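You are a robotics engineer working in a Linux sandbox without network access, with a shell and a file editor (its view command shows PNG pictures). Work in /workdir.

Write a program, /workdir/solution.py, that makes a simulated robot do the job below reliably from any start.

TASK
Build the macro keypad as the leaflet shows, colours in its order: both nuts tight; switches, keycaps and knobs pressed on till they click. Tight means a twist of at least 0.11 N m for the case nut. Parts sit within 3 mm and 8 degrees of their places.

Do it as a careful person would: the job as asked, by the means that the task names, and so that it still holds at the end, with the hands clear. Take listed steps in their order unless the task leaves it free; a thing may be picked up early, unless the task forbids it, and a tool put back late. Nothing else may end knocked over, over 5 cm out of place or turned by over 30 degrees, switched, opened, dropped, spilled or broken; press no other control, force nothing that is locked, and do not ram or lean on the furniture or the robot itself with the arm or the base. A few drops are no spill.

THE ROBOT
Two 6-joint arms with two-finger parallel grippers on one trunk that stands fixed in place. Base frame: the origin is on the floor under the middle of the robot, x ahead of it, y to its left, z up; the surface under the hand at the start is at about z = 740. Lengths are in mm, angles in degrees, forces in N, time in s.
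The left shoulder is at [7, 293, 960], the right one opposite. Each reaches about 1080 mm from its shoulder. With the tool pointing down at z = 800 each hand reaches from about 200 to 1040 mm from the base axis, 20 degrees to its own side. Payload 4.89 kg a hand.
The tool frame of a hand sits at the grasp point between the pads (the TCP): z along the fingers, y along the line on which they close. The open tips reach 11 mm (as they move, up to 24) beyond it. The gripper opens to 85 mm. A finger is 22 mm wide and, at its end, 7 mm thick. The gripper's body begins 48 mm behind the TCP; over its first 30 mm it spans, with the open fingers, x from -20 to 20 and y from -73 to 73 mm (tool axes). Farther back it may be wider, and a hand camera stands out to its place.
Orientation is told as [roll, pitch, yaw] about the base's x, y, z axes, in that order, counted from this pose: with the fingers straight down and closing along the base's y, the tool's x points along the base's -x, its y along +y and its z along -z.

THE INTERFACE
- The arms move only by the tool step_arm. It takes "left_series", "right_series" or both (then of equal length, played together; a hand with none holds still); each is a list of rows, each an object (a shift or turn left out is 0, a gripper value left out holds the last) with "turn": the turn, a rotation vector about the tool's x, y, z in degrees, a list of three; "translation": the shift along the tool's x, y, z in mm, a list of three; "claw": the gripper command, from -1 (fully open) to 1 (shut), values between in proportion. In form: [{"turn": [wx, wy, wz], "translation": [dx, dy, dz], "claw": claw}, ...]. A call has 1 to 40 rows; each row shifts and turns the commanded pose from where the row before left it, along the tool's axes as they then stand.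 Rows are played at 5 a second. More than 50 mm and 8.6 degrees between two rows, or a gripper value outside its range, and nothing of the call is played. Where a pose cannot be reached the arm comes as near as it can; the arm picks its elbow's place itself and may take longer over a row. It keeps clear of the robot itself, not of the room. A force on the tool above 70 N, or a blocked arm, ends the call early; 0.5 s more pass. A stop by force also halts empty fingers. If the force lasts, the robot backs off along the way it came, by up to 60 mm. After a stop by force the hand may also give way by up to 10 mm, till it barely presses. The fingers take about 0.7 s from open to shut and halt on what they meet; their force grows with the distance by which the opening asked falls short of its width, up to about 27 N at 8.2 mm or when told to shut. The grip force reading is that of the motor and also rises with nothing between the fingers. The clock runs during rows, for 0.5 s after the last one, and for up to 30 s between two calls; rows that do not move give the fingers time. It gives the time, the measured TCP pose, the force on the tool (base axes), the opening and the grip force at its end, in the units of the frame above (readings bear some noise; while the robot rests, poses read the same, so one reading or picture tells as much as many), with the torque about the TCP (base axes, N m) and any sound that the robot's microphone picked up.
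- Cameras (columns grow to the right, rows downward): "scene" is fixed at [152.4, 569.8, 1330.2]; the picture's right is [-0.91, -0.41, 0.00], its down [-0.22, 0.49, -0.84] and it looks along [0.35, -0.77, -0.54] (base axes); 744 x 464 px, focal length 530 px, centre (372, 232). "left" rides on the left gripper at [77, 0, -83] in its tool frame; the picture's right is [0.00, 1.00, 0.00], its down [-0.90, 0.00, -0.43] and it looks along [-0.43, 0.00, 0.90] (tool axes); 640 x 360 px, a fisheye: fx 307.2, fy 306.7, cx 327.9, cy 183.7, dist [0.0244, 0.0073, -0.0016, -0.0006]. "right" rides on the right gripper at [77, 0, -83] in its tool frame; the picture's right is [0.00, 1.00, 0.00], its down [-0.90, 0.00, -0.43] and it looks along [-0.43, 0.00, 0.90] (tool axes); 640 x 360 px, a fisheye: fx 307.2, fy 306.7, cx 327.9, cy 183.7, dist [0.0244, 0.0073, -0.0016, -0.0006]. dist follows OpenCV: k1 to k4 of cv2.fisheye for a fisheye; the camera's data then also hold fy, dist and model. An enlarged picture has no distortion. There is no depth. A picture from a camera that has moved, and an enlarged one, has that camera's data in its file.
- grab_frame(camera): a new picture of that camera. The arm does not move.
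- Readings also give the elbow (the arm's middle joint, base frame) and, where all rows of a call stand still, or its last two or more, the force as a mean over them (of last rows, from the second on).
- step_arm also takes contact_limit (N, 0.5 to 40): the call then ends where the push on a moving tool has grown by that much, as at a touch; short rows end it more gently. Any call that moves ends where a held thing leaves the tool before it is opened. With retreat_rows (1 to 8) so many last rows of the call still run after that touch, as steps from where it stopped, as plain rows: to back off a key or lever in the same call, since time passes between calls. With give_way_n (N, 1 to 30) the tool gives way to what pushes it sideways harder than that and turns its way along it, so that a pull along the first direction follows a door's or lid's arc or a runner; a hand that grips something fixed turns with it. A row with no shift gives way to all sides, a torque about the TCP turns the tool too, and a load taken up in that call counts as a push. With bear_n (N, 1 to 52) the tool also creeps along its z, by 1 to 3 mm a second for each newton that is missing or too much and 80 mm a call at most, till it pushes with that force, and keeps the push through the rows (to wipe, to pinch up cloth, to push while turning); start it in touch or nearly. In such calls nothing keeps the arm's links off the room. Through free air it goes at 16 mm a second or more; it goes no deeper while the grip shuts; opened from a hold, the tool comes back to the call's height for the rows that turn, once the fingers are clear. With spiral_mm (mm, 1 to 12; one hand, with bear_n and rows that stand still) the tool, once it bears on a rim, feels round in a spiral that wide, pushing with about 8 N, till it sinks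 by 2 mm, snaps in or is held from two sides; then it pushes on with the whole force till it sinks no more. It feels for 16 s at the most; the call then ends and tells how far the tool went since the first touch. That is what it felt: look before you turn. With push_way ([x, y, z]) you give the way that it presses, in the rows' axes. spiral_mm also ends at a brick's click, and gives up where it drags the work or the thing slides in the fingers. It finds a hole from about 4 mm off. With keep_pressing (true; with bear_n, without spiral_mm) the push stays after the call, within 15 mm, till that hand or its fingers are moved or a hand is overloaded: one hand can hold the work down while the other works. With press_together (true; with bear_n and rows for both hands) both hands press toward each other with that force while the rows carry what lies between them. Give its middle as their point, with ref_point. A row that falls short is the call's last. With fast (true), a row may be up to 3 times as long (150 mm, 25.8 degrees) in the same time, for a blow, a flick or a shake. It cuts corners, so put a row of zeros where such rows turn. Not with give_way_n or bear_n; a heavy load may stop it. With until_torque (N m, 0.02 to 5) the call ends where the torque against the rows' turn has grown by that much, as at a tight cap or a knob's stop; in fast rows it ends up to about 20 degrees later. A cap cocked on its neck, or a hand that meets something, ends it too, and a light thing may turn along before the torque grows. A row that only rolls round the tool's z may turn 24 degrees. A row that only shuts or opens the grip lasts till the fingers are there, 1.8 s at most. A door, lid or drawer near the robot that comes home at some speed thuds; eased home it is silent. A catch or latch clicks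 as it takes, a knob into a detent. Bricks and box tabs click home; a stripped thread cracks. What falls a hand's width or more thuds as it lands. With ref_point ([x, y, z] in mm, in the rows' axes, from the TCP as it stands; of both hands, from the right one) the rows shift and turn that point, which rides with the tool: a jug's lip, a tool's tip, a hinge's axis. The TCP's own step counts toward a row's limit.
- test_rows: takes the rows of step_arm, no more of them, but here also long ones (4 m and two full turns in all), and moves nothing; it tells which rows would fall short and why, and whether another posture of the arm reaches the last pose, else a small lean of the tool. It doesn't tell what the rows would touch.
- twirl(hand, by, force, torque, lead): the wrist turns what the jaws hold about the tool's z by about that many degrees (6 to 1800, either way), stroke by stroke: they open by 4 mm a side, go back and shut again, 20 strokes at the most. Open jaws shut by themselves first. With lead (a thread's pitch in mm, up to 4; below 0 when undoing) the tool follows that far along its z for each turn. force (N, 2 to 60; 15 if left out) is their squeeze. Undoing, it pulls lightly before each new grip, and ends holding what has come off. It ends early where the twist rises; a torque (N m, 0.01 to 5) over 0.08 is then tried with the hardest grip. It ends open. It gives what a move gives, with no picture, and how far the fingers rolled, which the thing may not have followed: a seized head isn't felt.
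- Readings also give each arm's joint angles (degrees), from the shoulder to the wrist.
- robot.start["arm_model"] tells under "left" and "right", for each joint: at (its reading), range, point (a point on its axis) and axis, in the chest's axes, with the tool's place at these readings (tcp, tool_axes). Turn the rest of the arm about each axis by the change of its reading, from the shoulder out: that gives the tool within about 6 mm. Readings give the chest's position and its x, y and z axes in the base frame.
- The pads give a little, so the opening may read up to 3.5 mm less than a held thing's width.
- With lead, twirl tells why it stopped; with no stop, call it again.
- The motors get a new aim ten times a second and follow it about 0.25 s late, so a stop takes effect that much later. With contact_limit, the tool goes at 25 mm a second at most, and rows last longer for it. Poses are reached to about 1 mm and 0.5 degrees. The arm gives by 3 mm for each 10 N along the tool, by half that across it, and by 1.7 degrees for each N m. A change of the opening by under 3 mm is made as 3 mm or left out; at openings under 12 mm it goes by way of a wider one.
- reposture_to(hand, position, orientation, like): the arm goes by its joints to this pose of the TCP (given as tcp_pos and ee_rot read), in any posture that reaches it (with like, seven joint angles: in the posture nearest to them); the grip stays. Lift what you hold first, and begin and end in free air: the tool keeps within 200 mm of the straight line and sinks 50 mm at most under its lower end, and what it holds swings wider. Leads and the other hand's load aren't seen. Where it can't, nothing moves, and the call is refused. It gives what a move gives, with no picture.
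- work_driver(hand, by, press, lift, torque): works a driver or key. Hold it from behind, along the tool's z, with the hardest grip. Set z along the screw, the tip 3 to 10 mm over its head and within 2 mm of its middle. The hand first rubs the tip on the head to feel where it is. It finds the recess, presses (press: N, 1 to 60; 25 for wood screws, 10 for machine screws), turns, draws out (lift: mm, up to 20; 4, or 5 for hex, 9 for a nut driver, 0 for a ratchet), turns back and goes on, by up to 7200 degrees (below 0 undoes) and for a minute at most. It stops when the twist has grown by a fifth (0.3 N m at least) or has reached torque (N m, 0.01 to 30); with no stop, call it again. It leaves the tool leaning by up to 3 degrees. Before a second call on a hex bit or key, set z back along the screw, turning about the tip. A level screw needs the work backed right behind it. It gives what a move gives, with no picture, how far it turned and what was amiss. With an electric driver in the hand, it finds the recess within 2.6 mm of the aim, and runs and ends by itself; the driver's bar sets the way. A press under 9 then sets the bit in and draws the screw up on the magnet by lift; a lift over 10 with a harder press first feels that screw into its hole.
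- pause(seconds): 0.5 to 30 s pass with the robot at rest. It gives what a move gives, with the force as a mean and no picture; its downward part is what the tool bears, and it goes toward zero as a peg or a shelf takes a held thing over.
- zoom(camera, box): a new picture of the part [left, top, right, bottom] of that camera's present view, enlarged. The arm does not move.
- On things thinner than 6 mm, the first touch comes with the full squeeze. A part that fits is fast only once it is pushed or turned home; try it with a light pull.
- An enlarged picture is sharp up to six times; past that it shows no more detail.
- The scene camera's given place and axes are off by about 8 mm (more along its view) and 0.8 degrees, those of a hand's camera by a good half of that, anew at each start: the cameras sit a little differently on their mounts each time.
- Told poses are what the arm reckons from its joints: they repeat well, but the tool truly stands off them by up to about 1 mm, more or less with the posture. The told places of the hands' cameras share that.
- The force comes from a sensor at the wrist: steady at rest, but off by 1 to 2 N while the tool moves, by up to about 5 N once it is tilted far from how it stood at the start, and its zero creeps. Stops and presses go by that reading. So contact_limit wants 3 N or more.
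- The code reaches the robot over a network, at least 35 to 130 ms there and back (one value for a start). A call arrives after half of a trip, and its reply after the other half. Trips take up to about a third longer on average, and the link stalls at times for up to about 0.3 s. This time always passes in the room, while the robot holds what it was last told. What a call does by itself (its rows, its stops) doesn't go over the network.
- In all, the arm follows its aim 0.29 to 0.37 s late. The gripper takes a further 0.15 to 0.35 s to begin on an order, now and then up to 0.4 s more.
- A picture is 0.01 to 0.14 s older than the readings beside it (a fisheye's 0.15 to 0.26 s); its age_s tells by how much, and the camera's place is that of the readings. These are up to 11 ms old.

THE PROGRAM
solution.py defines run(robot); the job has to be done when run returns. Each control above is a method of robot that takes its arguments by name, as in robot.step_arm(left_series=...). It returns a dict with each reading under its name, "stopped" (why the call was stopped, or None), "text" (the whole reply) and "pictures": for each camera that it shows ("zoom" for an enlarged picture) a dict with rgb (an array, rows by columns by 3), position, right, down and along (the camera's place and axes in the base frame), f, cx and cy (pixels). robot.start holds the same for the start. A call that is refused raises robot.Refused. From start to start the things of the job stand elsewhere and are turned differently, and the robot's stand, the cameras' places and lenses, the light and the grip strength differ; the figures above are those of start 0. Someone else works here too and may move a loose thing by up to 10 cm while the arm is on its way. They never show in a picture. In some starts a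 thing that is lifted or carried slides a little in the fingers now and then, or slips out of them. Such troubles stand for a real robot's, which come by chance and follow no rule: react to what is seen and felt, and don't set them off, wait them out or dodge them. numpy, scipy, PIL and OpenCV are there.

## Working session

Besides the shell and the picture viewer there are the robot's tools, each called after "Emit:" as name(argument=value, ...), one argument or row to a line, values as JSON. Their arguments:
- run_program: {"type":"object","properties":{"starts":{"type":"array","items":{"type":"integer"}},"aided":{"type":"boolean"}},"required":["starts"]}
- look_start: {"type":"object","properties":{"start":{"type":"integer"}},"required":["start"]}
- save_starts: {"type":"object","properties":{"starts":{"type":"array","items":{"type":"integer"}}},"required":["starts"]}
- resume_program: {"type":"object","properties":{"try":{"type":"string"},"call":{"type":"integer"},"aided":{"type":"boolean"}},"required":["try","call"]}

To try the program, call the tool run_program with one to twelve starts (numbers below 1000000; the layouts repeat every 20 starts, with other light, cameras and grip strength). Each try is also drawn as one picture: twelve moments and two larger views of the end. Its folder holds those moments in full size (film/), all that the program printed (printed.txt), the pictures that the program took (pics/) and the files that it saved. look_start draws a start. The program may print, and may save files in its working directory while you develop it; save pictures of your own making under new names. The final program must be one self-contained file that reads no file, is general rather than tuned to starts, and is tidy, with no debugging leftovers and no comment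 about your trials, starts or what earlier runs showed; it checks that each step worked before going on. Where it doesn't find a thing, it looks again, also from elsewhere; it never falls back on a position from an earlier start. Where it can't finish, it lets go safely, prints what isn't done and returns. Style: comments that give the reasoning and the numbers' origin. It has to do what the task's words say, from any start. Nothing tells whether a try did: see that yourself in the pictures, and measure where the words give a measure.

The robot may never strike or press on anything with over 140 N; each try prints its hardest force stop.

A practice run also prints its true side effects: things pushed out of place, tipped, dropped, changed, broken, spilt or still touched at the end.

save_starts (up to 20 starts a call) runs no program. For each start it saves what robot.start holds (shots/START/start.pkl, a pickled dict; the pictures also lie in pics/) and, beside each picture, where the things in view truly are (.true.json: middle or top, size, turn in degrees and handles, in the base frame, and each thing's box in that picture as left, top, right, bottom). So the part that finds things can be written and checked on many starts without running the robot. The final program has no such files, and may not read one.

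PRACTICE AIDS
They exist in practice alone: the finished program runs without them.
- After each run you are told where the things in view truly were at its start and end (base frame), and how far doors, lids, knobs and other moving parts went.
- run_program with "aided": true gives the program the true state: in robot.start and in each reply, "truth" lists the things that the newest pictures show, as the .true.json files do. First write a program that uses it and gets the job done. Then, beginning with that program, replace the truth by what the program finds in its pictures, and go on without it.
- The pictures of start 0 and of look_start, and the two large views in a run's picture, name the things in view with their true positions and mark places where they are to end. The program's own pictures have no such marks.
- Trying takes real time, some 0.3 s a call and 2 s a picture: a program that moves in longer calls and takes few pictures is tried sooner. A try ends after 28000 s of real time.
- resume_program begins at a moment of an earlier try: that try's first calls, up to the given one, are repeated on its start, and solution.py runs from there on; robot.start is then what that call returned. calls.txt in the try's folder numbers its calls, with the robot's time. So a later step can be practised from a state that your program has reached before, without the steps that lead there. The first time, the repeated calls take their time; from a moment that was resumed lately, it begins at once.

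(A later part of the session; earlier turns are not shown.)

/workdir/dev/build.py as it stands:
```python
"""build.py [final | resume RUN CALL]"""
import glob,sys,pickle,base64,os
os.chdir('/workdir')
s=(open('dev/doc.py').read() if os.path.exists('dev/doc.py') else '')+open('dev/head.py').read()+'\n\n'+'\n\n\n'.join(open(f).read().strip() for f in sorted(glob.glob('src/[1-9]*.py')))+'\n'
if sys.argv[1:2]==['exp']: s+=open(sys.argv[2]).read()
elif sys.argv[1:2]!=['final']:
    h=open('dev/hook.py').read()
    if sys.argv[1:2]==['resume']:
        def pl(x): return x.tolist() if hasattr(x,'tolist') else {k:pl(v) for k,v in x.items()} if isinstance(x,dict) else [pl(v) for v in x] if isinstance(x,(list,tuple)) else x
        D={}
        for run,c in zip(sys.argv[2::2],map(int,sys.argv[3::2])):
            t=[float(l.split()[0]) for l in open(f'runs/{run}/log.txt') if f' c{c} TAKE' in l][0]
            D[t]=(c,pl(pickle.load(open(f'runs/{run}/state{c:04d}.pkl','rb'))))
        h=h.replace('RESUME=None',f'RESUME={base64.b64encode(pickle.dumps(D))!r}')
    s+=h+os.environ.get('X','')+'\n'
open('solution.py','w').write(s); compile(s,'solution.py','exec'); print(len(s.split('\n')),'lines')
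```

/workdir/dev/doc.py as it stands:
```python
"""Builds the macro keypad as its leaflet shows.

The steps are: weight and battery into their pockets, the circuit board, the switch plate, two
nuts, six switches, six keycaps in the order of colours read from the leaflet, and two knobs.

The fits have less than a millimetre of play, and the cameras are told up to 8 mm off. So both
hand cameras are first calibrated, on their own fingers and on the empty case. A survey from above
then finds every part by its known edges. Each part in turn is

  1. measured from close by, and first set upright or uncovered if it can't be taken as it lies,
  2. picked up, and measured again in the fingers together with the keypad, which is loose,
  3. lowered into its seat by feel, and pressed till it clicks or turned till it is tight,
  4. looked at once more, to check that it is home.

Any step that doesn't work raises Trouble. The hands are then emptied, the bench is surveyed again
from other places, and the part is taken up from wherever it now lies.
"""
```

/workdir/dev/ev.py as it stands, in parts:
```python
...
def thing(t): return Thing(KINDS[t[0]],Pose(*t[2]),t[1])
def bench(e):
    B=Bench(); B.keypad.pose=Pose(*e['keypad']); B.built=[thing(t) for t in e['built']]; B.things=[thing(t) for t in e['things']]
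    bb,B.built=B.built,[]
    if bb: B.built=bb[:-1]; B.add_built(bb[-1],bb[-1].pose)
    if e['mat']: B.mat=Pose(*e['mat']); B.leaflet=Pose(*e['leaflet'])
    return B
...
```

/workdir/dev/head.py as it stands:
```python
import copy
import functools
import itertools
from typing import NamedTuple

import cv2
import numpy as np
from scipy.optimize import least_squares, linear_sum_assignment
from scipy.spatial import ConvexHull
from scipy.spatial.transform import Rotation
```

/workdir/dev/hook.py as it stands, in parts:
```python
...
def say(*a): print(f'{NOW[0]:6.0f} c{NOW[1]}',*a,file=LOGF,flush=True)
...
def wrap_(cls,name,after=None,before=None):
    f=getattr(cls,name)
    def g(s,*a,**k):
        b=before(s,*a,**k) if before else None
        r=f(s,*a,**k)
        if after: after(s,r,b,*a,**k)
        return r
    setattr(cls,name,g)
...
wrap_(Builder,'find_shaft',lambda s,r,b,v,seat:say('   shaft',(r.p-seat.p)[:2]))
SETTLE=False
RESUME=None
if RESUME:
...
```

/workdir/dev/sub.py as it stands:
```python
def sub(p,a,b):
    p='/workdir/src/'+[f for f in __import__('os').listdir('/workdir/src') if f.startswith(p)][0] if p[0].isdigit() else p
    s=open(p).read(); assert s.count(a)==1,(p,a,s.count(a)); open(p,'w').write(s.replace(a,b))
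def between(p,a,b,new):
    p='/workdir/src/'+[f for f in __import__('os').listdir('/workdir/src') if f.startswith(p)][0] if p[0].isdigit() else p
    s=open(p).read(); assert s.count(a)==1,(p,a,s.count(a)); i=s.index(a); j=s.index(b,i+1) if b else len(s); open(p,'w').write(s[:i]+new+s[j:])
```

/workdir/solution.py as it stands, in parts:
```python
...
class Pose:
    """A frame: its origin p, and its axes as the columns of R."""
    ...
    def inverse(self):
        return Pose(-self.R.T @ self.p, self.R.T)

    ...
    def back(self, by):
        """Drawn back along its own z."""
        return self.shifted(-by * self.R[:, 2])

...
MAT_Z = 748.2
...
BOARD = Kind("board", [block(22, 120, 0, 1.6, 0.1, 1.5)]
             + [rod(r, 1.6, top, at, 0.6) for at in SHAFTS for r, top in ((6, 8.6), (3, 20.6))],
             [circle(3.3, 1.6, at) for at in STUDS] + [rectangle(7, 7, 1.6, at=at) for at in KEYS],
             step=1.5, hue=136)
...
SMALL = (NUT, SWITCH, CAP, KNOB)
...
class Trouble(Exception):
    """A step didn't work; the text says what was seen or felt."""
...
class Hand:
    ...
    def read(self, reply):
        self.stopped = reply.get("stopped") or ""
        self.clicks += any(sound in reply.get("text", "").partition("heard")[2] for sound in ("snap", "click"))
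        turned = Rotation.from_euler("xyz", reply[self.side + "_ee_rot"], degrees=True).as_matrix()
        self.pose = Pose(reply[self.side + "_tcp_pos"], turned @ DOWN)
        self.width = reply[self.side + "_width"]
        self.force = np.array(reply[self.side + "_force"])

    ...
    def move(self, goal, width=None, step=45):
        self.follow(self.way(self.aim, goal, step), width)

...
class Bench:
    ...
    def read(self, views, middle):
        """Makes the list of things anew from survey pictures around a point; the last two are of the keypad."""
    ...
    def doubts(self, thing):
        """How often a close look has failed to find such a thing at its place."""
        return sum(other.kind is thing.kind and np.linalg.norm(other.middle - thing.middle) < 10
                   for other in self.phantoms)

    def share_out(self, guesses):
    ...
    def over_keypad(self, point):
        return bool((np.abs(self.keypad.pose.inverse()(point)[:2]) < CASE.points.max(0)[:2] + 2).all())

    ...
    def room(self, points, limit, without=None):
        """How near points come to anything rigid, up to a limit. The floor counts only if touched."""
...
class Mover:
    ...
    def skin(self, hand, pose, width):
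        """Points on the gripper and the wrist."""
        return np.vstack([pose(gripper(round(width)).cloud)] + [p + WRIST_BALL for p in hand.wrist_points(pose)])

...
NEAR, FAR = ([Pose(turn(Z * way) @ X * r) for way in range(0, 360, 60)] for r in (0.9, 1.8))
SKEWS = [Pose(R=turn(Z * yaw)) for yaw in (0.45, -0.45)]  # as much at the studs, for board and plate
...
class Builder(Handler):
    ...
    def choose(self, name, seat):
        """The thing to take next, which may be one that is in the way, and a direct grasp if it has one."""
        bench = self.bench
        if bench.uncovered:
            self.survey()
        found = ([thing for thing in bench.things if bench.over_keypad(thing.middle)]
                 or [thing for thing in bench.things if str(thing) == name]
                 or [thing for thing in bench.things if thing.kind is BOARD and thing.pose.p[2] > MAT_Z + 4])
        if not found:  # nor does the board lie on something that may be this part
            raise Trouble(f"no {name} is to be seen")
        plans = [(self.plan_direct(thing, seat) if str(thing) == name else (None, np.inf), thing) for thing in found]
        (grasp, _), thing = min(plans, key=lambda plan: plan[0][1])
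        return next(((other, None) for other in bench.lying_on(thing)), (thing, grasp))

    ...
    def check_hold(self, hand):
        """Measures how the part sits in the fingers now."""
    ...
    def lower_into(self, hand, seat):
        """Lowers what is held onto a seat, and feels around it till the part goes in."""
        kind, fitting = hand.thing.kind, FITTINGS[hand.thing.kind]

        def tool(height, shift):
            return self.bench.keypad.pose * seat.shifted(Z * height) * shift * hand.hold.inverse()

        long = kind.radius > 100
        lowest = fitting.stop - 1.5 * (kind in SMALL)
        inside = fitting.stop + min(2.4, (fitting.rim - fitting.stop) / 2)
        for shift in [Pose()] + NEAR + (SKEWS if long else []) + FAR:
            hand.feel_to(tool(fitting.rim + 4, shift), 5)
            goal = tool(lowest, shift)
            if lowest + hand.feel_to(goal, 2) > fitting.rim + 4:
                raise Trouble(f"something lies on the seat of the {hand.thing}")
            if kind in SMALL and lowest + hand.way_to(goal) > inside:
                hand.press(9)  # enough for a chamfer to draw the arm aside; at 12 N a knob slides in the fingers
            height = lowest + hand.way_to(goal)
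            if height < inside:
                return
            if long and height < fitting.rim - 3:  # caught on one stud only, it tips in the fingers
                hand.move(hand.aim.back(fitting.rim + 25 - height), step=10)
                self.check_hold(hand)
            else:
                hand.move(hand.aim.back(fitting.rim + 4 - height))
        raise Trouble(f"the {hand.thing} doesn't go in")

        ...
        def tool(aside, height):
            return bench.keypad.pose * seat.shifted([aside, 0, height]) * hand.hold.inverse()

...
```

```bash
cd /workdir; grep -B52 -A22 "blue cap doesn't go in" runs/038_start25/log.txt | cut -c1-150 | awk 'NR<22 || NR>48'; cat src/55_moving.py
```

```text
  1261 c497    press 22 sank 2.4 F [-4.2 -7.6 17.5]
  1264 c499    SHORT right 7 [609.  73. 850.] [609.  74. 842.]
  1264 c500    keypad q0.69 d [-0.2  -0.09] [608.9  52.8 748.2] y0.4 t0.0
  1264 c500    seat_error cap q0.74 d [-0.03 -0.06 -0.1 ] rot [-0.35 -0.33  0.07]
  1268 c502    keypad q0.67 d [ 0.84 -0.67] [609.7  52.2 748.2] y0.4 t0.0
  1268 c502 TAKE blue cap
  1273 c506    fit cap [549.9  -9.1 748.2] y40.8 t0.0 s1.67 d [-1.35  0.47 -0.  ] 1.9s
  1273 c506   pick blue cap right [551.8  -7.5 774.1] y40.8 t0.0 w 18 gap 4 risk 3.1
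  1279 c508    feel left -0.2 F [ 1.7 -1.2  0.2] off [0.22 0.09] 
  1282 c510    picked w 17.6
  1287 c512    keypad q0.56 d [ 0.09 -1.48] [609.   51.4 748.2] y0.3 t0.0
  1287 c513    check_hold cap q0.86 d [ 0.09  0.02 -0.  ] rot [-0.03  0.35  0.01]
  1287 c513    check_hold cap q0.86 d [ 0.16  0.02 -0.1 ] rot [-0.05  0.35 -0.  ]
  1290 c514    feel left 0.9 F [ 0.4 -1.1  1.3] off [ 0.25 -0.05]  at [ 0.04  3.51 40.2 ] r -90
  1293 c516    feel left 4.0 F [ 0.9 -1.3  1.6] off [-0.84 -0.26] stop at [ 0.25  4.61 36.1 ] r -90
  1294 c517    press 9 sank 0.2 F [-0.6 -2.4  9. ]
  1297 c519    feel left -0.9 F [ 0.9 -1.5  0. ] off [0.55 0.55]  at [ 0.34  3.21 38.4 ] r -90
  1299 c521    feel left 4.1 F [ 0.4 -0.1 -0.2] off [-0.56  0.35] stop at [ 0.55  4.4  36.2 ] r -90
  1301 c522    press 9 sank 0.2 F [-1.7 -2.4  8.9]
  1304 c524    feel left -0.7 F [ 0.4 -1.7  0.1] off [0.23 0.1 ]  at [ 0.35  4.4  38.6 ] r -90
  1306 c526    feel left 3.9 F [ 0.5 -1.4  1.4] off [-0.08  0.09] stop at [ 0.35  4.7  36.  ] r -90
  1371 c573    press 9 sank 0.2 F [-0.2 -1.8  8.5]
  1374 c575    feel left -2.3 F [ 0.4 -0.7  0.2] off [-1.61  0.65] stop at [ 0.21  3.85 37.  ] r -90
  1376 c577    feel left 4.4 F [ 0.3 -0.8  1.1] off [-1.62  0.76] stop at [ 0.11  3.9  36.5 ] r -90
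  1378 c578    press 9 sank 0.2 F [-1.2 -2.   8.5]
  1379 c579 TROUBLE the blue cap doesn't go in
  1381 c580   set down blue cap [543.3  52.3 748.2] y30.0 t0.0 tool [545.8  53.7 773.9] y30.0 t0.0
  1393 c582    feel left -1.2 F [ 0.1 -1.4  0.5] off [0.36 0.41]  at [-65.13   1.2    6.8 ] r 30
  1396 c584    feel left 3.4 F [ 0.4 -1.2  0.2] off [0.35 0.64] stop at [-65.     0.76   3.11] r 30
  1421 c609 survey [610.7  51.8 748.2] y0.4 t0.0 {'kno': 2, 'blu': 1, 'whi': 1}
  1421 c609 TAKE blue cap
  1455 c613    fit cap [544.3  51.9 748.2] y29.9 t0.0 s1.69 d [-1.29  0.17 -0.  ] 2.1s
  1455 c613   pick blue cap right [546.5  53.2 774.1] y29.9 t0.0 w 18 gap 4 risk 3.0
  1461 c615    feel left 0.5 F [ 0.4 -1.3  0.5] off [ 0.72 -0.22] 
  1464 c617    picked w 17.6
  1469 c619    keypad q0.57 d [-1.8  -0.31] [608.9  51.5 748.2] y0.2 t0.0
  1469 c620    check_hold cap q0.88 d [ 0.15 -0.04  0.  ] rot [-0.04  0.71  0.04]
  1469 c620    check_hold cap q0.88 d [ 0.1  -0.04  0.07] rot [-0.02  0.77  0.02]
  1472 c621    feel left 0.3 F [ 0.7 -0.5  0.3] off [ 0.59 -0.43]  at [ 0.53  3.25 39.61] r -90
  1473 c622    feel left 0.9 F [-0.2 -0.5  0.8] off [-0.11 -0.34]  at [ 0.43  3.95 33.01] r -90
  1475 c623    ! step_arm None heard: snap 
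  1475 c623    press 22 sank 1.3 F [-5.2 -4.8 22.5]
  1479 c625    SHORT right 10 [609.  52. 851.] [609.  52. 841.]
  1479 c626    keypad q0.65 d [ 0.21 -0.22] [609.1  51.3 748.2] y0.3 t0.0
  1479 c626    seat_error cap q0.78 d [-0.04 -0.15 -0.19] rot [-0.78  0.05 -0.05]
  1482 c628    keypad q0.70 d [0.61 0.86] [609.7  52.1 748.2] y0.3 t0.0
  1482 c628 TAKE white cap
  1487 c632    fit cap [535.2 -75.2 748.2] y30.9 t0.0 s1.41 d [-1.17 -0.05  0.  ] 2.1s
# ---------------------------------------------------------------------------------------------
# Getting about over the bench, and looking it over.
# ---------------------------------------------------------------------------------------------

TRAVEL_Z = 850  # the tips, and what they hold, then pass 35 mm over the tallest part
SURVEY_Z = 1050  # from here a picture shows 300 mm of the bench, and a part is 30 pixels wide
HOVER = 45  # this far back from a grasp the camera sees the part past the fingers
WRIST_BALL = (WRIST_RADIUS + 10) * unit(box(*[(-1, 0, 1)] * 3))


class Mover:
    def __init__(self, robot):
        self.robot, self.bench = robot, Bench()
        self.hands = [Hand(robot, "left"), Hand(robot, "right")]

    def skin(self, hand, pose, width):
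        """Points on the gripper and the wrist."""
        return np.vstack([pose(gripper(round(width)).cloud)] + [p + WRIST_BALL for p in hand.wrist_points(pose)])

    def raised(self, hand, pose, height):
        """The pose at that height at least, moved toward the arm's base or away till it is in reach."""
        pose = pose.shifted(Z * max(0, height - pose.p[2]))
        inward = unit((hand.base - pose.p) * [1, 1, 0])
        moved = (pose.shifted(inward * by) for by in sorted(range(-100, 400, 10), key=abs))
        return next(filter(hand.reaches, moved), pose)

    def is_free(self, hand, pose, width):
        """Whether hand and load keep a finger's breadth from everything."""
        points = self.skin(hand, pose, width)
        if hand.thing:
            points = np.vstack([points, (pose * hand.hold)(hand.thing.kind.cloud)])
        return (points[:, 2].min() > MAT_Z + 12 and self.bench.room(points, 13) > 12
                and self.bench.clutter_depth(points) < 0)

    def travel(self, hand, goal, width=None):
        """To a pose in free air: straight if it is near, else up, across as low as is free, and down."""
        self.make_way(hand)
        start, widest = hand.aim, max(hand.width, width or 0)
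        near = np.linalg.norm(goal.p - start.p) < 120
        for height in [0] * int(near) + [TRAVEL_Z, 880, 920, 980]:
            first, last = (self.raised(hand, pose, height) for pose in (start, goal))
            if all(self.is_free(hand, pose, widest) for pose in hand.way(first, last, 25)):
                break
        poses = []
        for a, b in ((start, first), (first, last), (last, goal)):
            if np.linalg.norm(a.p - b.p) > 1 or b is last:
                poses += [a] * bool(poses) + hand.way(a, b)  # a still row keeps the corner square
        hand.follow(poses, width)

    def park(self, hand):
        if np.linalg.norm(hand.aim.p - hand.rest.p) > 10:
            self.go_high(hand, hand.rest)

    def go_high(self, hand, goal, width=None):
        """Straight up to over the rags and the leaflet's middle first."""
        if hand.aim.p[2] < 920:
            hand.move(self.raised(hand, hand.aim, 980))
        hand.move(goal, width)

    def make_way(self, hand):
        for other in self.hands:
            if other is not hand:
                self.park(other)

    def station(self, hand, camera):
        """The pose, fingers down, that brings the camera nearest to a point at the survey's height."""
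        return self.raised(hand, Pose([camera[0] + MOUNT.p[0], camera[1], SURVEY_Z], DOWN), SURVEY_Z)

    def get_ready(self):
        """Finds the case, and the cameras' colour casts and true places."""
        views = []
        for x in (480, 640, 340):
            for hand in self.hands:
                self.go_high(hand, self.station(hand, (x, 190 * hand.sign - 50)))
                view = hand.zoom(328, 180, 179)
                if len(views) < 2:  # most of what it shows is grey
                    colours = view.rgb[::8, ::8].reshape(-1, 3) + 2
                    hand.white = np.median(colours / colours.mean(1, keepdims=True), axis=0)
                    view.rgb = np.float32(view.rgb / hand.white)
                views.append(view)
            self.bench.keypad.pose, quality = find_large(CASE, views, np.array([x + 160, -50, 0]), MAT_Z, (260, 400))
            if quality > 0.2:
                break
        else:
            raise Trouble("the case can't be seen")
        for hand in self.hands:
            # Pitched like this, the fingers stand out against the pale mat beside the case.
            for x, y in ((-20, 210), (20, 250), (-60, 170)):
                place = self.bench.keypad.pose.p + [x, y * hand.sign, 0]
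                self.go_high(hand, self.raised(hand, Pose(place, turn(Y * CAMERA_TILT) @ DOWN), 930))
                if hand.calibrate() > 0.65:
                    break
            else:
                raise Trouble(f"the {hand.side} camera doesn't show the fingers")
        for hand in self.hands:
            self.true_up(hand)

    def true_up(self, hand):
        """Looks at the case from all sides, which shows the rest of the camera's error."""
        case, views = self.bench.keypad, []
        stands = [self.raised(hand, Pose(case.pose.p, turn(Z * yaw) @ DOWN) * Pose((-45, y, 0)), 930)
                  for yaw, y in ((0, 70), (0, -70), (90, 0), (180, 0), (270, 0))]
        self.make_way(hand)
        for stand in sorted(filter(hand.reaches, stands), key=hand.roll):
            self.go_high(hand, stand, FULL_WIDTH)
            views += self.views_of(hand, CASE, case.pose)
        pose = find_large(CASE, views, case.pose.p, MAT_Z, 30)[0]
        mount, quality = fit_swivel(hand.mount, CASE, pose, views)
        if quality > 0.4:  # else the fingers' word stands, which is good enough with more feeling around
            hand.mount = mount

    def views_of(self, hand, kind, pose, size=None):
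        ends = (-65, 65) if kind.radius > 100 else (0,)
        return [hand.look(pose(kind.middle + Y * y), size or min(170, 2 * kind.radius + 45)) for y in ends]

    def survey(self, attempt=0):
        """Looks over the whole bench in three rows, then at the keypad; each attempt from other places."""
        middle = self.bench.keypad.pose.p
        shift = [(0, 0), (-35, 35), (45, -35), (-60, -25)][attempt % 4]
        views = []

        def look_from(hand, camera):
            self.go_high(hand, self.station(hand, camera), FULL_WIDTH)
            views.extend(hand.look(camera + [75, y, 0], 310) for y in (-105, 105))

        for x, hand in itertools.product((135, -45, -230), self.hands):
            look_from(hand, middle + np.r_[np.add((x, 195 * hand.sign), shift), 0])
        hand = self.hands[attempt % 2]
        self.make_way(hand)
        look_from(hand, middle - X * 55)
        self.bench.read(views, middle + X * 20)

    def picture_keypad(self, hand):
        """The keypad in its own frame, always seen from the same place and so in the same light."""
        keypad = self.bench.keypad
        self.travel(hand, self.raised(hand, Pose(keypad.pose.p + [42, 0, 175], DOWN), TRAVEL_Z), 40)
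        view = hand.look(keypad.middle, 340)
        pose = fit_keypad(self.bench.face, keypad.pose, [view], keypad.middle)[0]
        return sample(view.tone(2), view.project(pose(KEYPAD_FIELD)))

    def read_leaflet(self):
        """The order of the caps' colours. A reading counts if it names each colour once."""
        picture = self.bench.leaflet((23, -90, 39))
        for back, hand in itertools.product((120, 170, 220), reversed(self.hands)):
            self.make_way(hand)
            self.go_high(hand, self.station(hand, picture - X * back))
            colours = leaflet_colours(self.bench.leaflet, hand.look(picture, 240))
            if sorted(colours) == sorted(CAP_HUES):
                return colours
        raise Trouble("the leaflet can't be read")
```

```bash
cd /workdir; sed -n 95,245p src/40_hand.py
```

```text
            return np.concatenate([((seen(view, x).project(model[0]) - uv) * normal).sum(1) * good
                                   for view, model, (uv, normal, good) in zip(views, models, found)] + [0.3 * x[3:]])
        x = least_squares(errors, x, loss="cauchy", f_scale=span / 8).x
    met = (np.abs(errors(x)[:-3]) < 0.7) & np.concatenate([good for _, _, good in found])
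    # The fingers' sizes fix the fit only up to a constant; this one makes views from all sides agree.
    return mount(x + [0, -0.15, -0.7, -0.12, 0, 0]), met.mean()


def fit_swivel(mount, shape, pose, views):
    """The mount turned about the TCP till views from all sides agree on a level shape, and the quality.

    This is the one way in which the fingers alone leave it loose, by about half a degree.
    """
    def effects(view, points, pull):
        yaw, swivel = np.cross(points - pose.p, pull)[:, 2], np.cross(pull, points - tools[view].p) @ tools[view].R
        return np.c_[pull[:, :2], np.radians(yaw), np.radians(swivel)]

    tools = {view: view.camera * mount.inverse() for view in views}
    moved = np.zeros(6)
    for reach in (3, 2, 1.5, 1, 0.7, 0.5, 0.5):
        step, quality = edge_step(shape, pose, views, reach, effects, (10, 10, 10, 0.4, 0.8, 0.4), moved)
        moved += step
        pose = pose.turned(turn(Z * step[2]), pose.p).shifted([*step[:2], 0])
        mount = Pose(R=turn(step[3:])) * mount
        for view in views:
            view.camera = tools[view] * mount
    return mount, quality


class Hand:
    def __init__(self, robot, side):
        self.robot, self.side, self.sign = robot, side, 1 if side == "left" else -1
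        self.base = robot.start["chest position"] + ARM_BASE * [1, self.sign, 1]
        self.rest = Pose(REST * [1, self.sign, 1], DOWN)
        self.mount, self.white = MOUNT, np.ones(3)
        self.thing = self.hold = None  # what it holds, and that thing's pose in the tool frame
        self.grip_width = self.clicks = 0
        self.read(robot.start)
        self.aim = self.pose  # the commanded pose, from which the next row goes on

    def read(self, reply):
        self.stopped = reply.get("stopped") or ""
        self.clicks += any(sound in reply.get("text", "").partition("heard")[2] for sound in ("snap", "click"))
        turned = Rotation.from_euler("xyz", reply[self.side + "_ee_rot"], degrees=True).as_matrix()
        self.pose = Pose(reply[self.side + "_tcp_pos"], turned @ DOWN)
        self.width = reply[self.side + "_width"]
        self.force = np.array(reply[self.side + "_force"])

    # Reach

    def arm_axes(self, p, z):
        """The wrist's centre, the arm's sideways axis and the axis of the wrist's middle joint."""
        wrist = p - TOOL_LENGTH * z
        out = wrist - self.base
        heading = np.arctan2(out[1], out[0]) + self.sign * np.arcsin(min(1, ARM_OFFSET / np.hypot(*out[:2])))
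        across = np.array([-np.sin(heading), np.cos(heading), 0])
        return wrist, across, unit(np.cross(z, across))

    def unrolled(self, p, z):
        """The tool's axes with the last joint at zero."""
        x = -self.arm_axes(p, z)[2]
        return np.c_[x, np.cross(z, x), z]

    def roll(self, pose):
        return Pose(R=self.unrolled(pose.p, pose.R[:, 2]).T @ pose.R).yaw

    def wrist_points(self, pose):
        wrist, across, middle = self.arm_axes(pose.p, pose.R[:, 2])
        inner = wrist - WRIST_LINK * middle
        return np.array([wrist, inner, inner + self.sign * ARM_OFFSET * across])

    def reaches(self, pose):
        """With some way left to each limit.

        These are the arm's own base (met at a stretch of 140), the stretched arm, the straight
        wrist, the roll's end at 175, and the other arm as it waits (met 255 from its base).
        """
        across = self.arm_axes(pose.p, pose.R[:, 2])[1]
        stretch = np.linalg.norm(self.wrist_points(pose)[2] - self.base)
        return (160 < stretch < ARM_LENGTH - 10 and abs(pose.R[:, 2] @ across) < 0.93 and abs(self.roll(pose)) < 168
                and self.sign * pose.p[1] > -SHARED_Y and np.linalg.norm(pose.p[:2] - self.base[:2] * [1, -1]) > 300)

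    # Moves

    def way(self, start, goal, step=45):
        """Poses along a straight line, one for each row. The roll never goes round its far end."""
        tilt = turn_vector(turn_onto(start.R[:, 2], goal.R[:, 2]))
        first, last = self.roll(start), self.roll(goal)
        count = max(1, int(np.ceil(np.linalg.norm(goal.p - start.p) / step)))
        while True:
            poses = []
            for t in np.arange(1, count + 1) / count:
                p, z = start.p + t * (goal.p - start.p), turn(t * tilt) @ start.R[:, 2]
                poses.append(Pose(p, self.unrolled(p, z) @ turn(Z * (first + t * (last - first)))))
            largest = max(np.linalg.norm(turn_vector(a.R.T @ b.R)) for a, b in zip([start] + poses, poses))
            if largest < 8.3:
                return poses
            count = max(count + 1, int(count * largest / 8.3))

    def rows(self, poses, width=None):
        rows = []
        for pose in poses:
            step = self.aim.inverse() * pose
            rows.append({"translation": step.p.tolist(), "turn": turn_vector(step.R).tolist()})
            self.aim = pose
        if width is not None:  # the opening is nearly linear in the command; these points are measured
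            rows[0]["claw"] = float(np.interp(width, (0, 17.2, 30.4, 42.4, 64.3, FULL_WIDTH),
                                              (1, 0.6, 0.3, 0, -0.5, -1)))
        return rows

    def settle(self):
        """Keeps the aim true to where the arm says that it is."""
        off, turned = self.pose.p - self.aim.p, turn_vector(self.pose.R @ self.aim.R.T)
        if np.linalg.norm(off) > 2.5 or np.linalg.norm(turned) > 1:
            self.aim = self.pose
        elif np.linalg.norm(self.force) < 3:  # the arm scatters by 0.3 mm, so only a share is taken over
            self.aim = Pose(self.aim.p + 0.4 * off, turn(0.4 * turned) @ self.aim.R)

    def call(self, control, **arguments):
        try:
            return getattr(self.robot, control)(**arguments)
        except self.robot.Refused as refusal:
            self.aim = self.pose
            raise Trouble(f"{control} was refused: {refusal}")

    def play(self, rows, **options):
        self.read(self.call("step_arm", **{self.side + "_series": rows}, **options))
        if "the measured one" in self.stopped:
            self.aim = self.pose
        elif self.stopped or "bear_n" in options:  # the aim ends as far along the tool as it got
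            self.aim = self.aim.shifted(self.aim.R[:, 2] * (self.aim.inverse()(self.pose.p))[2])
        self.settle()
        if self.thing and self.width < self.grip_width - 3:
            thing, self.thing = self.thing, None
            self.set_width(0)
            if self.width < 1.5:
                raise Trouble(f"the {thing} left the fingers")
            self.thing, self.grip_width = thing, self.width
            raise Trouble(f"the {thing} has turned in the fingers")

    def follow(self, poses, width=None):
        """Goes through free air; the last rows stand still, so that the arm catches up."""
        poses, stops = poses + 2 * poses[-1:], 0
        while poses:
            leg, poses = poses[:40], poses[40:]
            self.play(self.rows(leg, width))
            if self.stopped:
                stops += 1
                if "left the tool" not in self.stopped or stops > 2:
                    raise Trouble(f"the {self.side} arm was stopped: {self.stopped}")
                # Something came free that only touched the fingers, or what is held is still there.
```

```bash
cd /workdir; sed -n 245,314p src/40_hand.py; sed -n 455,470p runs/045_start45/calls.txt
```

```text
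                # Something came free that only touched the fingers, or what is held is still there.
                k = np.argmin([np.linalg.norm(pose.p - self.pose.p) for pose in leg])
                poses = self.way(self.aim, leg[k]) + leg[k:] + poses

    def move(self, goal, width=None, step=45):
        self.follow(self.way(self.aim, goal, step), width)

    def feel_to(self, goal, step):
        """Goes slowly along the tool and stops at a touch. Gives the way that is left.

        A jolt of the arm or some rubbing stops it too, but then it gets farther at the next go.
        """
        if np.linalg.norm(goal.p - self.pose.p) > 30 * step:
            raise Trouble(f"the {self.side} arm didn't get to where it was sent")
        left = np.inf
        for _ in range(6):
            self.play(self.rows(self.way(self.aim, goal, step) + [goal]), contact_limit=5)
            before, left = left, self.way_to(goal)
            if not self.stopped or left < 2 or before - left < 1:
                break
        return left

    def way_to(self, goal):
        """How far ahead of the tool a pose lies."""
        return float(self.pose.inverse()(goal.p)[2])

    def press(self, force):
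        """Pushes along the tool for a second."""
        self.play([{}] * 5, bear_n=force)

    def set_width(self, width):
        self.play(self.rows([self.aim], width))
        if self.stopped:  # a rebound of the fingers counts as a loss and ends the call
            self.play(self.rows([self.aim], width))

    def let_go(self, gap):
        self.thing = None
        self.set_width(min(FULL_WIDTH, self.width + 2 * gap))

    # Camera

    def zoom(self, u, v, half):
        """Enlarges a square of the camera's frame, as near to a pixel as the frame allows."""
        u, v = np.clip((u, v), half, (640 - half, 360 - half)).tolist()
        picture = self.call("zoom", camera=self.side, box=[u - half, v - half, u + half, v + half])["pictures"]["zoom"]
        blockers = [(fingers(round(self.width)), self.pose)]
        if self.thing:
            blockers.append((self.thing.kind, self.pose * self.hold))
        # The tool's reading is steadier than the camera's told place. Pixel centres lie at halves.
        return View(np.float32(picture["rgb"] / self.white), picture["f"],
                    (picture["cx"] - 0.5, picture["cy"] - 0.5), self.pose * self.mount, blockers)

    def look(self, point, size):
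        """An enlarged picture about `size` mm wide around a point."""
        ray = (self.pose * self.mount).inverse()(point)
        off_axis = np.radians(angle(ray, Z))
        uv = np.array([327.9, 183.7]) + 307 * off_axis * (1 + 0.0244 * off_axis ** 2) * unit(ray[:2])
        return self.zoom(*uv, min(179, round(307 * np.arctan(size / 2 / np.linalg.norm(ray)))))

    def calibrate(self):
        """Finds the camera's true place from the fingers; they need a bright ground behind them."""
        views, widths = [], []
        for width in (FULL_WIDTH, 42.4):
            self.set_width(width)
            views.append(self.zoom(328, 290, 160))
            widths.append(self.width)
        self.mount, met = fit_mount(views, widths)
        return met


455 1125.4 s step_arm
456 1127.1 s step_arm
457 1128.4 s step_arm
458 1130.2 s step_arm
459 1131.5 s step_arm
460 1132.7 s step_arm
461 1134.0 s step_arm
462 1135.3 s step_arm
463 1137.1 s step_arm
464 1138.4 s step_arm
465 1139.6 s step_arm
466 1140.9 s step_arm
467 1142.2 s step_arm
468 1144.0 s step_arm
469 1145.3 s step_arm
470 1146.4 s step_arm
```

```bash
cd /workdir; rm -rf /tmp/src_045; cp -r src /tmp/src_045; cat > /tmp/e1.py <<'E'
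exec(open('dev/sub.py').read())
sub('70','''        found = ([thing for thing in bench.things if bench.over_keypad(thing.middle)]
                 or [thing for thing in bench.things if str(thing) == name]
                 or [thing for thing in bench.things if thing.kind is BOARD and thing.pose.p[2] > MAT_Z + 4])
        if not found:  # nor does the board lie on something that may be this part
''','''        # A raised board may lie on the part, if that isn't seen or something else was taken for it.
        cover = [thing for thing in bench.things if thing.kind is BOARD and thing.pose.p[2] > MAT_Z + 4]
        mistaken = any(str(thing) == name for thing in bench.phantoms)
        found = ([thing for thing in bench.things if bench.over_keypad(thing.middle)] or cover * mistaken
                 or [thing for thing in bench.things if str(thing) == name] or cover)
        if not found:
''')
sub('50','''        return sum(other.kind is thing.kind and np.linalg.norm(other.middle - thing.middle) < 10
                   for other in self.phantoms)
''','''        near = 10 if thing.kind in SMALL else 30  # about half its width
        return sum(other.kind is thing.kind and np.linalg.norm(other.middle - thing.middle) < near
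                   for other in self.phantoms)
''')
sub('70','''        self.check_hold(hand)
        if aside:''','''        self.check_hold(hand)
        if kind in SMALL and bench.room(self.skin(hand, tool(0, 0), hand.width), 0) < -1:
            raise Trouble(f"the {thing} has slid so far that the fingers would meet the keypad")
        if aside:''')
sub('70','''        for shift in [Pose()] + NEAR + (SKEWS if long else []) + FAR:
''','''        for count, shift in enumerate([Pose()] + NEAR + (SKEWS if long else []) + FAR, 1):
''')
sub('70','''            if long and height < fitting.rim - 3:  # caught on one stud only, it tips in the fingers
                hand.move(hand.aim.back(fitting.rim + 25 - height), step=10)
                self.check_hold(hand)
            else:
                hand.move(hand.aim.back(fitting.rim + 4 - height))
''','''            # A long part tips in the fingers when it catches on one stud only, and many touches swing it.
            if long and (height < fitting.rim - 3 or count % 7 == 0):
                hand.move(hand.aim.back(fitting.rim + 25 - height), step=10)
                self.check_hold(hand)
            else:
                hand.move(hand.aim.back(fitting.rim + 7 - height))  # the arm has given by up to 3 mm
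''')
s=open('dev/hook.py').read()
s=s.replace("SETTLE=False\n","wrap_(Builder,'lower_into',None,lambda s,h,seat:h.thing.kind in SMALL and say('   room',h.thing.kind.name,round(s.bench.room(s.skin(h,s.bench.keypad.pose*seat*h.hold.inverse(),h.width),3),2)))\nSETTLE=False\n")
open('dev/hook.py','w').write(s)
E
python /tmp/e1.py
X='STOP=8' python dev/build.py; python -c "import ast;ast.parse(open('solution.py').read())"
```

```text
2315 lines
```

Emit:
run_program(
  starts=[76],
)

```text
start 76: the program ran to its end; ended at 1021 s after 374 calls; force stops 0; side effects: none; picture: runs/046_start76/film.png
truly, at the start (base frame, mm): brass weight middle [795.0, 21.0, 753.0], turned 179.0 degrees; circuit board middle [801.0, 65.0, 769.0], turned -90.0 degrees; switch plate middle [879.0, -147.0, 752.0], turned -90.0 degrees; case nut middle [929.0, -291.0, 749.0], turned -91.0 degrees; case nut middle [885.0, -412.0, 756.0], turned -114.0 degrees; keypad switch middle [630.0, 109.0, 757.0], turned 49.0 degrees; keypad switch middle [548.0, -64.0, 749.0], turned 141.0 degrees; keypad switch middle [516.0, -14.0, 749.0], turned 28.0 degrees; keypad switch middle [639.0, -54.0, 757.0], turned -52.0 degrees; keypad switch middle [478.0, 22.0, 749.0], turned -172.0 degrees; keypad switch middle [589.0, 187.0, 749.0], turned -166.0 degrees; red blank keycap middle [597.0, -363.0, 746.0], turned -115.0 degrees; orange blank keycap middle [737.0, -382.0, 754.0], turned -27.0 degrees; yellow blank keycap middle [590.0, -416.0, 746.0], turned 84.0 degrees; green blank keycap middle [660.0, -445.0, 754.0], turned 155.0 degrees; blue blank keycap middle [697.0, -356.0, 754.0], turned 128.0 degrees
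truly, at the end (base frame, mm): brass weight middle [708.0, -102.0, 758.0], turned -90.0 degrees; circuit board middle [707.0, -147.0, 774.0], turned -90.0 degrees; switch plate middle [708.0, -147.0, 769.0], turned -90.0 degrees; case nut middle [716.0, -255.0, 781.0], turned 179.0 degrees; case nut middle [716.0, -39.0, 781.0], turned -118.0 degrees; keypad switch middle [630.0, 109.0, 757.0], turned 49.0 degrees; keypad switch middle [708.0, -86.0, 774.0], turned 0.0 degrees; keypad switch middle [516.0, -14.0, 749.0], turned 27.0 degrees; keypad switch middle [708.0, -67.0, 774.0], turned 0.0 degrees; keypad switch middle [478.0, 22.0, 749.0], turned -172.0 degrees; keypad switch middle [589.0, 187.0, 749.0], turned -166.0 degrees; red blank keycap middle [597.0, -363.0, 746.0], turned -115.0 degrees; orange blank keycap middle [737.0, -382.0, 754.0], turned -27.0 degrees; yellow blank keycap middle [590.0, -416.0, 746.0], turned 84.0 degrees; green blank keycap middle [660.0, -445.0, 754.0], turned 155.0 degrees; blue blank keycap middle [697.0, -356.0, 754.0], turned 128.0 degrees
board, attempt 1: the board isn't where it was
switch, attempt 1: the fingers closed to 4 mm at the switch
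built 8 sim 1021.2
```

```bash
cd /workdir; grep -v "feel left\|keypad q" runs/046_start76/log.txt | cut -c1-150 | head -120
```

```text
     9 c9 calibrate left 0.86 [0.46 0.78 8.58] [1.1  1.03 0.87]
    14 c14 calibrate right 0.98 [1.04 5.28 0.12] [1.11 1.01 0.88]
    34 c30 swivel 10 [ 0.01 -0.2   0.08] q0.58 [ 708.1 -146.5  748.2] y0.2 t0.0
    60 c46 swivel 10 [-0.06 -0.32 -0.02] q0.64 [ 707.4 -146.8  748.2] y0.1 t0.0
    83 c68    fit board [801.3  65.4 757.6] y0.7 t0.8 q0.46 d [-1.5  -1.37  4.4 ]
    83 c68    fit plate [ 879.4 -145.8  748.2] y0.1 t0.0 q0.39 d [ 0.76  0.09 -0.  ]
    83 c68    fit plate [ 667.7 -106.2  770.2] y0.0 t180.0 q0.00 d [0. 0. 8.]
    83 c68    fit battery [651.6 237.3 750.2] y90.0 t180.0 q0.22 d [0.07 4.34 2.  ]
    83 c68    fit battery [712.7 -49.4 772.2] y179.9 t180.0 q0.00 d [ 0. -0. 10.]
    83 c68    fit weight [ 634.  -197.3  748.2] y-0.0 t0.0 q0.00 d [0. 0. 0.]
    83 c68    fit weight [ 691.4 -166.7  768.5] y-0.1 t0.0 q0.27 d [-14.18  17.89   6.3 ]
    83 c68 survey [ 707.7 -146.2  748.2] y0.3 t0.0 {'boa': 1, 'pla': 1, 'kno': 2, 'nut': 2, 'blu': 1, 'ora': 1, 'red': 1, 'gre': 1, 'swi': 6, 'whi': 1
   121 c71 leaflet ['red', 'orange', 'yellow', 'green', 'blue', 'white']
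   121 c71 TAKE weight
   125 c77    fit board [800.1  65.6 756.6] y0.5 t0.5 q0.60 d [-1.2   0.21 -1.01]
   125 c77   pick board right [800.3  19.5 792. ] y0.5 t0.5 w 6 gap 4 risk 4.3
   140 c81    picked w 5.8
   140 c81   set down board [522.  181.8 739.5] y0.0 t0.0 tool [521.7 135.8 775.7] y0.0 t0.0
   174 c109    fit board [526.2 182.7 740.2] y-4.0 t0.0 q0.50 d [  2.11   4.81 -13.  ]
   174 c109    fit plate [ 878.8 -146.2  748.2] y-0.0 t0.0 q0.42 d [-0.3  0.  -0. ]
   174 c109    fit battery [806.1 160.9 748.2] y161.6 t0.0 q0.63 d [ 0.01 -0.04 -0.  ]
   174 c109    fit weight [795.3  21.7 748.2] y88.9 t0.0 q0.63 d [-0.06 -0.04 -0.  ]
   174 c109 survey [ 707.7 -146.3  748.2] y0.3 t0.0 {'boa': 1, 'pla': 1, 'bat': 1, 'wei': 1, 'kno': 2, 'nut': 2, 'blu': 1, 'ora': 1, 'gre': 1, 'red': 
   209 c113    fit weight [795.1  21.8 748.2] y88.2 t0.0 q0.59 d [-0.18  0.1  -0.  ]
   209 c113   pick weight left [795.1  21.8 771.2] y-91.8 t0.0 w 56 gap 4 risk 3.4
   218 c117    picked w 56.2
   222 c120    check_hold weight q0.73 d [0.27 0.5  0.  ] rot [ 0.    0.21 -0.  ]
   222 c120    check_hold weight q0.81 d [-0.72  0.05  1.2 ] rot [ 0.   -0.62 -0.  ]
   231 c126    seat_error weight q0.91 d [-0.   -0.13 -0.25] rot [ 0.06 -0.09  0.18]
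   231 c126 TAKE battery
   236 c130    fit battery [805.6 160.4 748.2] y161.5 t0.0 q0.72 d [-0.55 -0.47 -0.  ]
   236 c130   pick battery left [805.6 160.4 773. ] y-18.5 t0.0 w 46 gap 4 risk 3.0
   245 c134    picked w 46.1
   251 c137    check_hold battery q0.84 d [ 0.15 -0.01  0.  ] rot [-0.    0.08  0.  ]
   251 c137    check_hold battery q0.88 d [-0.29 -0.01  0.58] rot [-0.   -0.45  0.  ]
   260 c143    seat_error battery q0.81 d [ 0.23 -0.45  1.14] rot [ 0.13  0.11 -0.04]
   260 c143 TAKE board
   275 c151    fit board [524.3 180.4 740.2] y-4.3 t0.0 q0.38 d [-1.85 -2.27 -0.  ]
   275 c151 TROUBLE the board isn't where it was
   307 c175    fit board [469.5 174.  740.2] y-4.2 t0.0 q0.47 d [  0.06   1.92 -13.  ]
   307 c175    fit plate [ 878.2 -146.1  748.2] y-0.1 t0.0 q0.47 d [ 0.04  0.58 -0.  ]
   307 c175 survey [ 707.9 -146.4  748.2] y0.1 t0.0 {'boa': 1, 'pla': 1, 'kno': 2, 'nut': 2, 'blu': 1, 'red': 1, 'swi': 6, 'ora': 1, 'whi': 1, 'gre': 
   307 c175 TAKE board
   342 c181    fit board [468.2 173.3 740.2] y-4.5 t0.0 q0.59 d [-1.25 -0.66 -0.  ]
   342 c181   pick board right [464.6 127.5 775.7] y-4.5 t0.0 w 6 gap 4 risk 4.4
   356 c185    picked w 5.8
   359 c190    check_hold board q0.62 d [-0.46  0.46  0.  ] rot [0.06 2.28 0.1 ]
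   359 c190    check_hold board q0.67 d [-0.94 -0.23  1.27] rot [0.06 1.19 0.06]
   370 c197    seat_error board q0.73 d [0.19 0.05 0.14] rot [-0.27  0.24 -0.18]
   370 c197 TAKE plate
   376 c203    fit plate [ 878.9 -146.9  748.2] y0.2 t0.0 q0.58 d [ 0.77 -0.76 -0.  ]
   376 c203   pick plate right [ 878.9 -146.9  772.3] y90.2 t0.0 w 44 gap 4 risk 3.4
   390 c207    picked w 43.9
   392 c212    check_hold plate q0.58 d [ 0.18 -0.05  0.  ] rot [0.   0.62 0.  ]
   392 c212    check_hold plate q0.72 d [-0.43 -0.06  1.1 ] rot [-0. -0.  0.]
   402 c219    seat_error plate q0.70 d [ 0.34  0.44 -2.04] rot [ 0.67  0.38 -0.03]
   412 c223    press 22 sank 1.6 F [-5.9 -3.2 22.8]
   423 c229    press 22 sank 0.8 F [-3.  -1.8 21.7]
   428 c233 TAKE nut
   433 c237    fit nut [ 919.9 -290.9  749.1] y-2.0 t90.0 s1.35 d [-0.13  0.19  0.9 ] 0.9s
   433 c237   pick nut right [ 924.9 -291.2  769. ] y-2.2 t0.2 w 17.8 gap 4 risk 2.9
   445 c241    picked w 17.6
   445 c241   set down nut [770.9 -46.1 756.2] y30.0 t90.0 tool [775.  -43.8 777. ] y30.0 t0.0
   461 c250    fit nut [ 884.4 -411.2  748.2] y5.8 t0.0 s1.60 d [-0.55 -0.33 -0.  ] 0.9s
   461 c250   pick nut right [ 884.4 -411.2  780.6] y-9.2 t0.0 w 17.8 gap 4 risk 3.0
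   470 c254    picked w 17.3
   473 c257    check_hold nut q0.78 d [0.59 0.07 0.  ] rot [-0.15 -0.08  0.04]
   473 c257    check_hold nut q0.83 d [-0.19  0.02  1.24] rot [-0.08  0.41  0.  ]
   473 c257    room nut 3.0
   541 c260    ! twirl None 1050.0
   603 c261    ! twirl None 900.0
   638 c262    ! twirl the twist at the wrist rose to the torque asked for 227.0
   639 c264    seat_error nut q0.85 d [-0.32  0.14 -1.1 ] rot [-0.47 -0.13  0.23]
   642 c266 TAKE nut
   656 c271    fit nut [773.5 -49.2 757.1] y34.3 t90.0 s1.55 d [ 2.73 -2.88 -0.41] 1.1s
   656 c271   pick nut left [788.2 -41.9 776.1] y-149.2 t7.9 w 17.8 gap 4 risk 3.5
   668 c275    picked w 18.0
   668 c275   set down nut [778.5   4.6 750.1] y-120.0 t19.0 tool [785.   15.9 772.1] y60.0 t64.0
   696 c286    fit nut [777.9   5.2 748.2] y4.9 t0.0 s1.55 d [-0.74 -0.51 -0.  ] 1.0s
   696 c286   pick nut right [777.9   5.2 780.6] y19.9 t0.0 w 17.8 gap 4 risk 3.0
   704 c290    picked w 18.0
   707 c293    check_hold nut q0.76 d [0.48 0.08 0.  ] rot [ 0.02 -0.12  0.05]
   707 c293    check_hold nut q0.85 d [-0.46 -0.01  1.47] rot [ 0.12  0.36 -0.04]
   707 c293    room nut 3.0
   776 c296    ! twirl None 1050.0
   839 c297    ! twirl None 900.0
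   875 c298    ! twirl the twist at the wrist rose to the torque asked for 228.0
   877 c300    seat_error nut q0.82 d [-0.09  0.3  -1.28] rot [-0.14  0.5  -0.1 ]
   879 c302 TAKE switch
   884 c306    fit switch [638.6 -54.  748.2] y37.9 t0.0 s1.73 d [ 0.02 -0.21  0.  ] 2.5s
   884 c306   pick switch right [638.6 -54.  782.5] y37.9 t0.0 w 14 gap 4 risk 3.8
   894 c310    picked w 14.0
   896 c313    check_hold switch q0.85 d [ 0.14 -0.04  0.  ] rot [ 0.09 -0.67 -0.01]
   896 c313    check_hold switch q0.87 d [-0.45 -0.05  0.94] rot [ 0.06 -0.79  0.  ]
   896 c313    room switch 1.72
   904 c316    ! step_arm None heard: snap 
   904 c316    press 22 sank 1.4 F [-4.9 -3.2 20.8]
   908 c319    seat_error switch q0.84 d [0.43 0.11 0.13] rot [-0.28  0.05  0.19]
   912 c321 TAKE switch
   917 c325    fit switch [515.5 -13.7 740.2] y28.4 t0.0 s1.70 d [-0.53 -0.67 -0.  ] 2.9s
   917 c325   pick switch right [517.7 -12.5 774.5] y28.4 t0.0 w 14 gap 4 risk 3.8
   926 c328 TROUBLE the fingers closed to 4 mm at the switch
   952 c353 survey [ 707.4 -147.   748.2] y0.0 t0.0 {'kno': 2, 'blu': 1, 'red': 1, 'swi': 5, 'ora': 1, 'whi': 1, 'gre': 1, 'yel': 1}
   952 c353 TAKE switch
   987 c357    fit switch [547.3 -64.7 740.2] y51.2 t0.0 s1.77 d [-0.4  -0.46 -0.  ] 2.4s
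   987 c357   pick switch right [548.9 -62.8 774.5] y51.2 t0.0 w 14 gap 4 risk 3.9
   997 c361    picked w 14.0
  1002 c364    check_hold switch q0.85 d [-0.16 -0.01  0.  ] rot [-0.04 -1.05  0.05]
  1002 c364    check_hold switch q0.86 d [-0.51 -0.03  0.59] rot [-0.04 -0.96  0.06]
  1002 c364    room switch 2.02
  1010 c368    ! step_arm None heard: snap 
  1010 c368    press 22 sank 1.2 F [-5.1 -3.5 21.4]
  1014 c371    seat_error switch q0.84 d [ 0.31 -0.13  0.07] rot [ 0.4   0.21 -0.29]
  1021 c374 END built 8 real 1180
```

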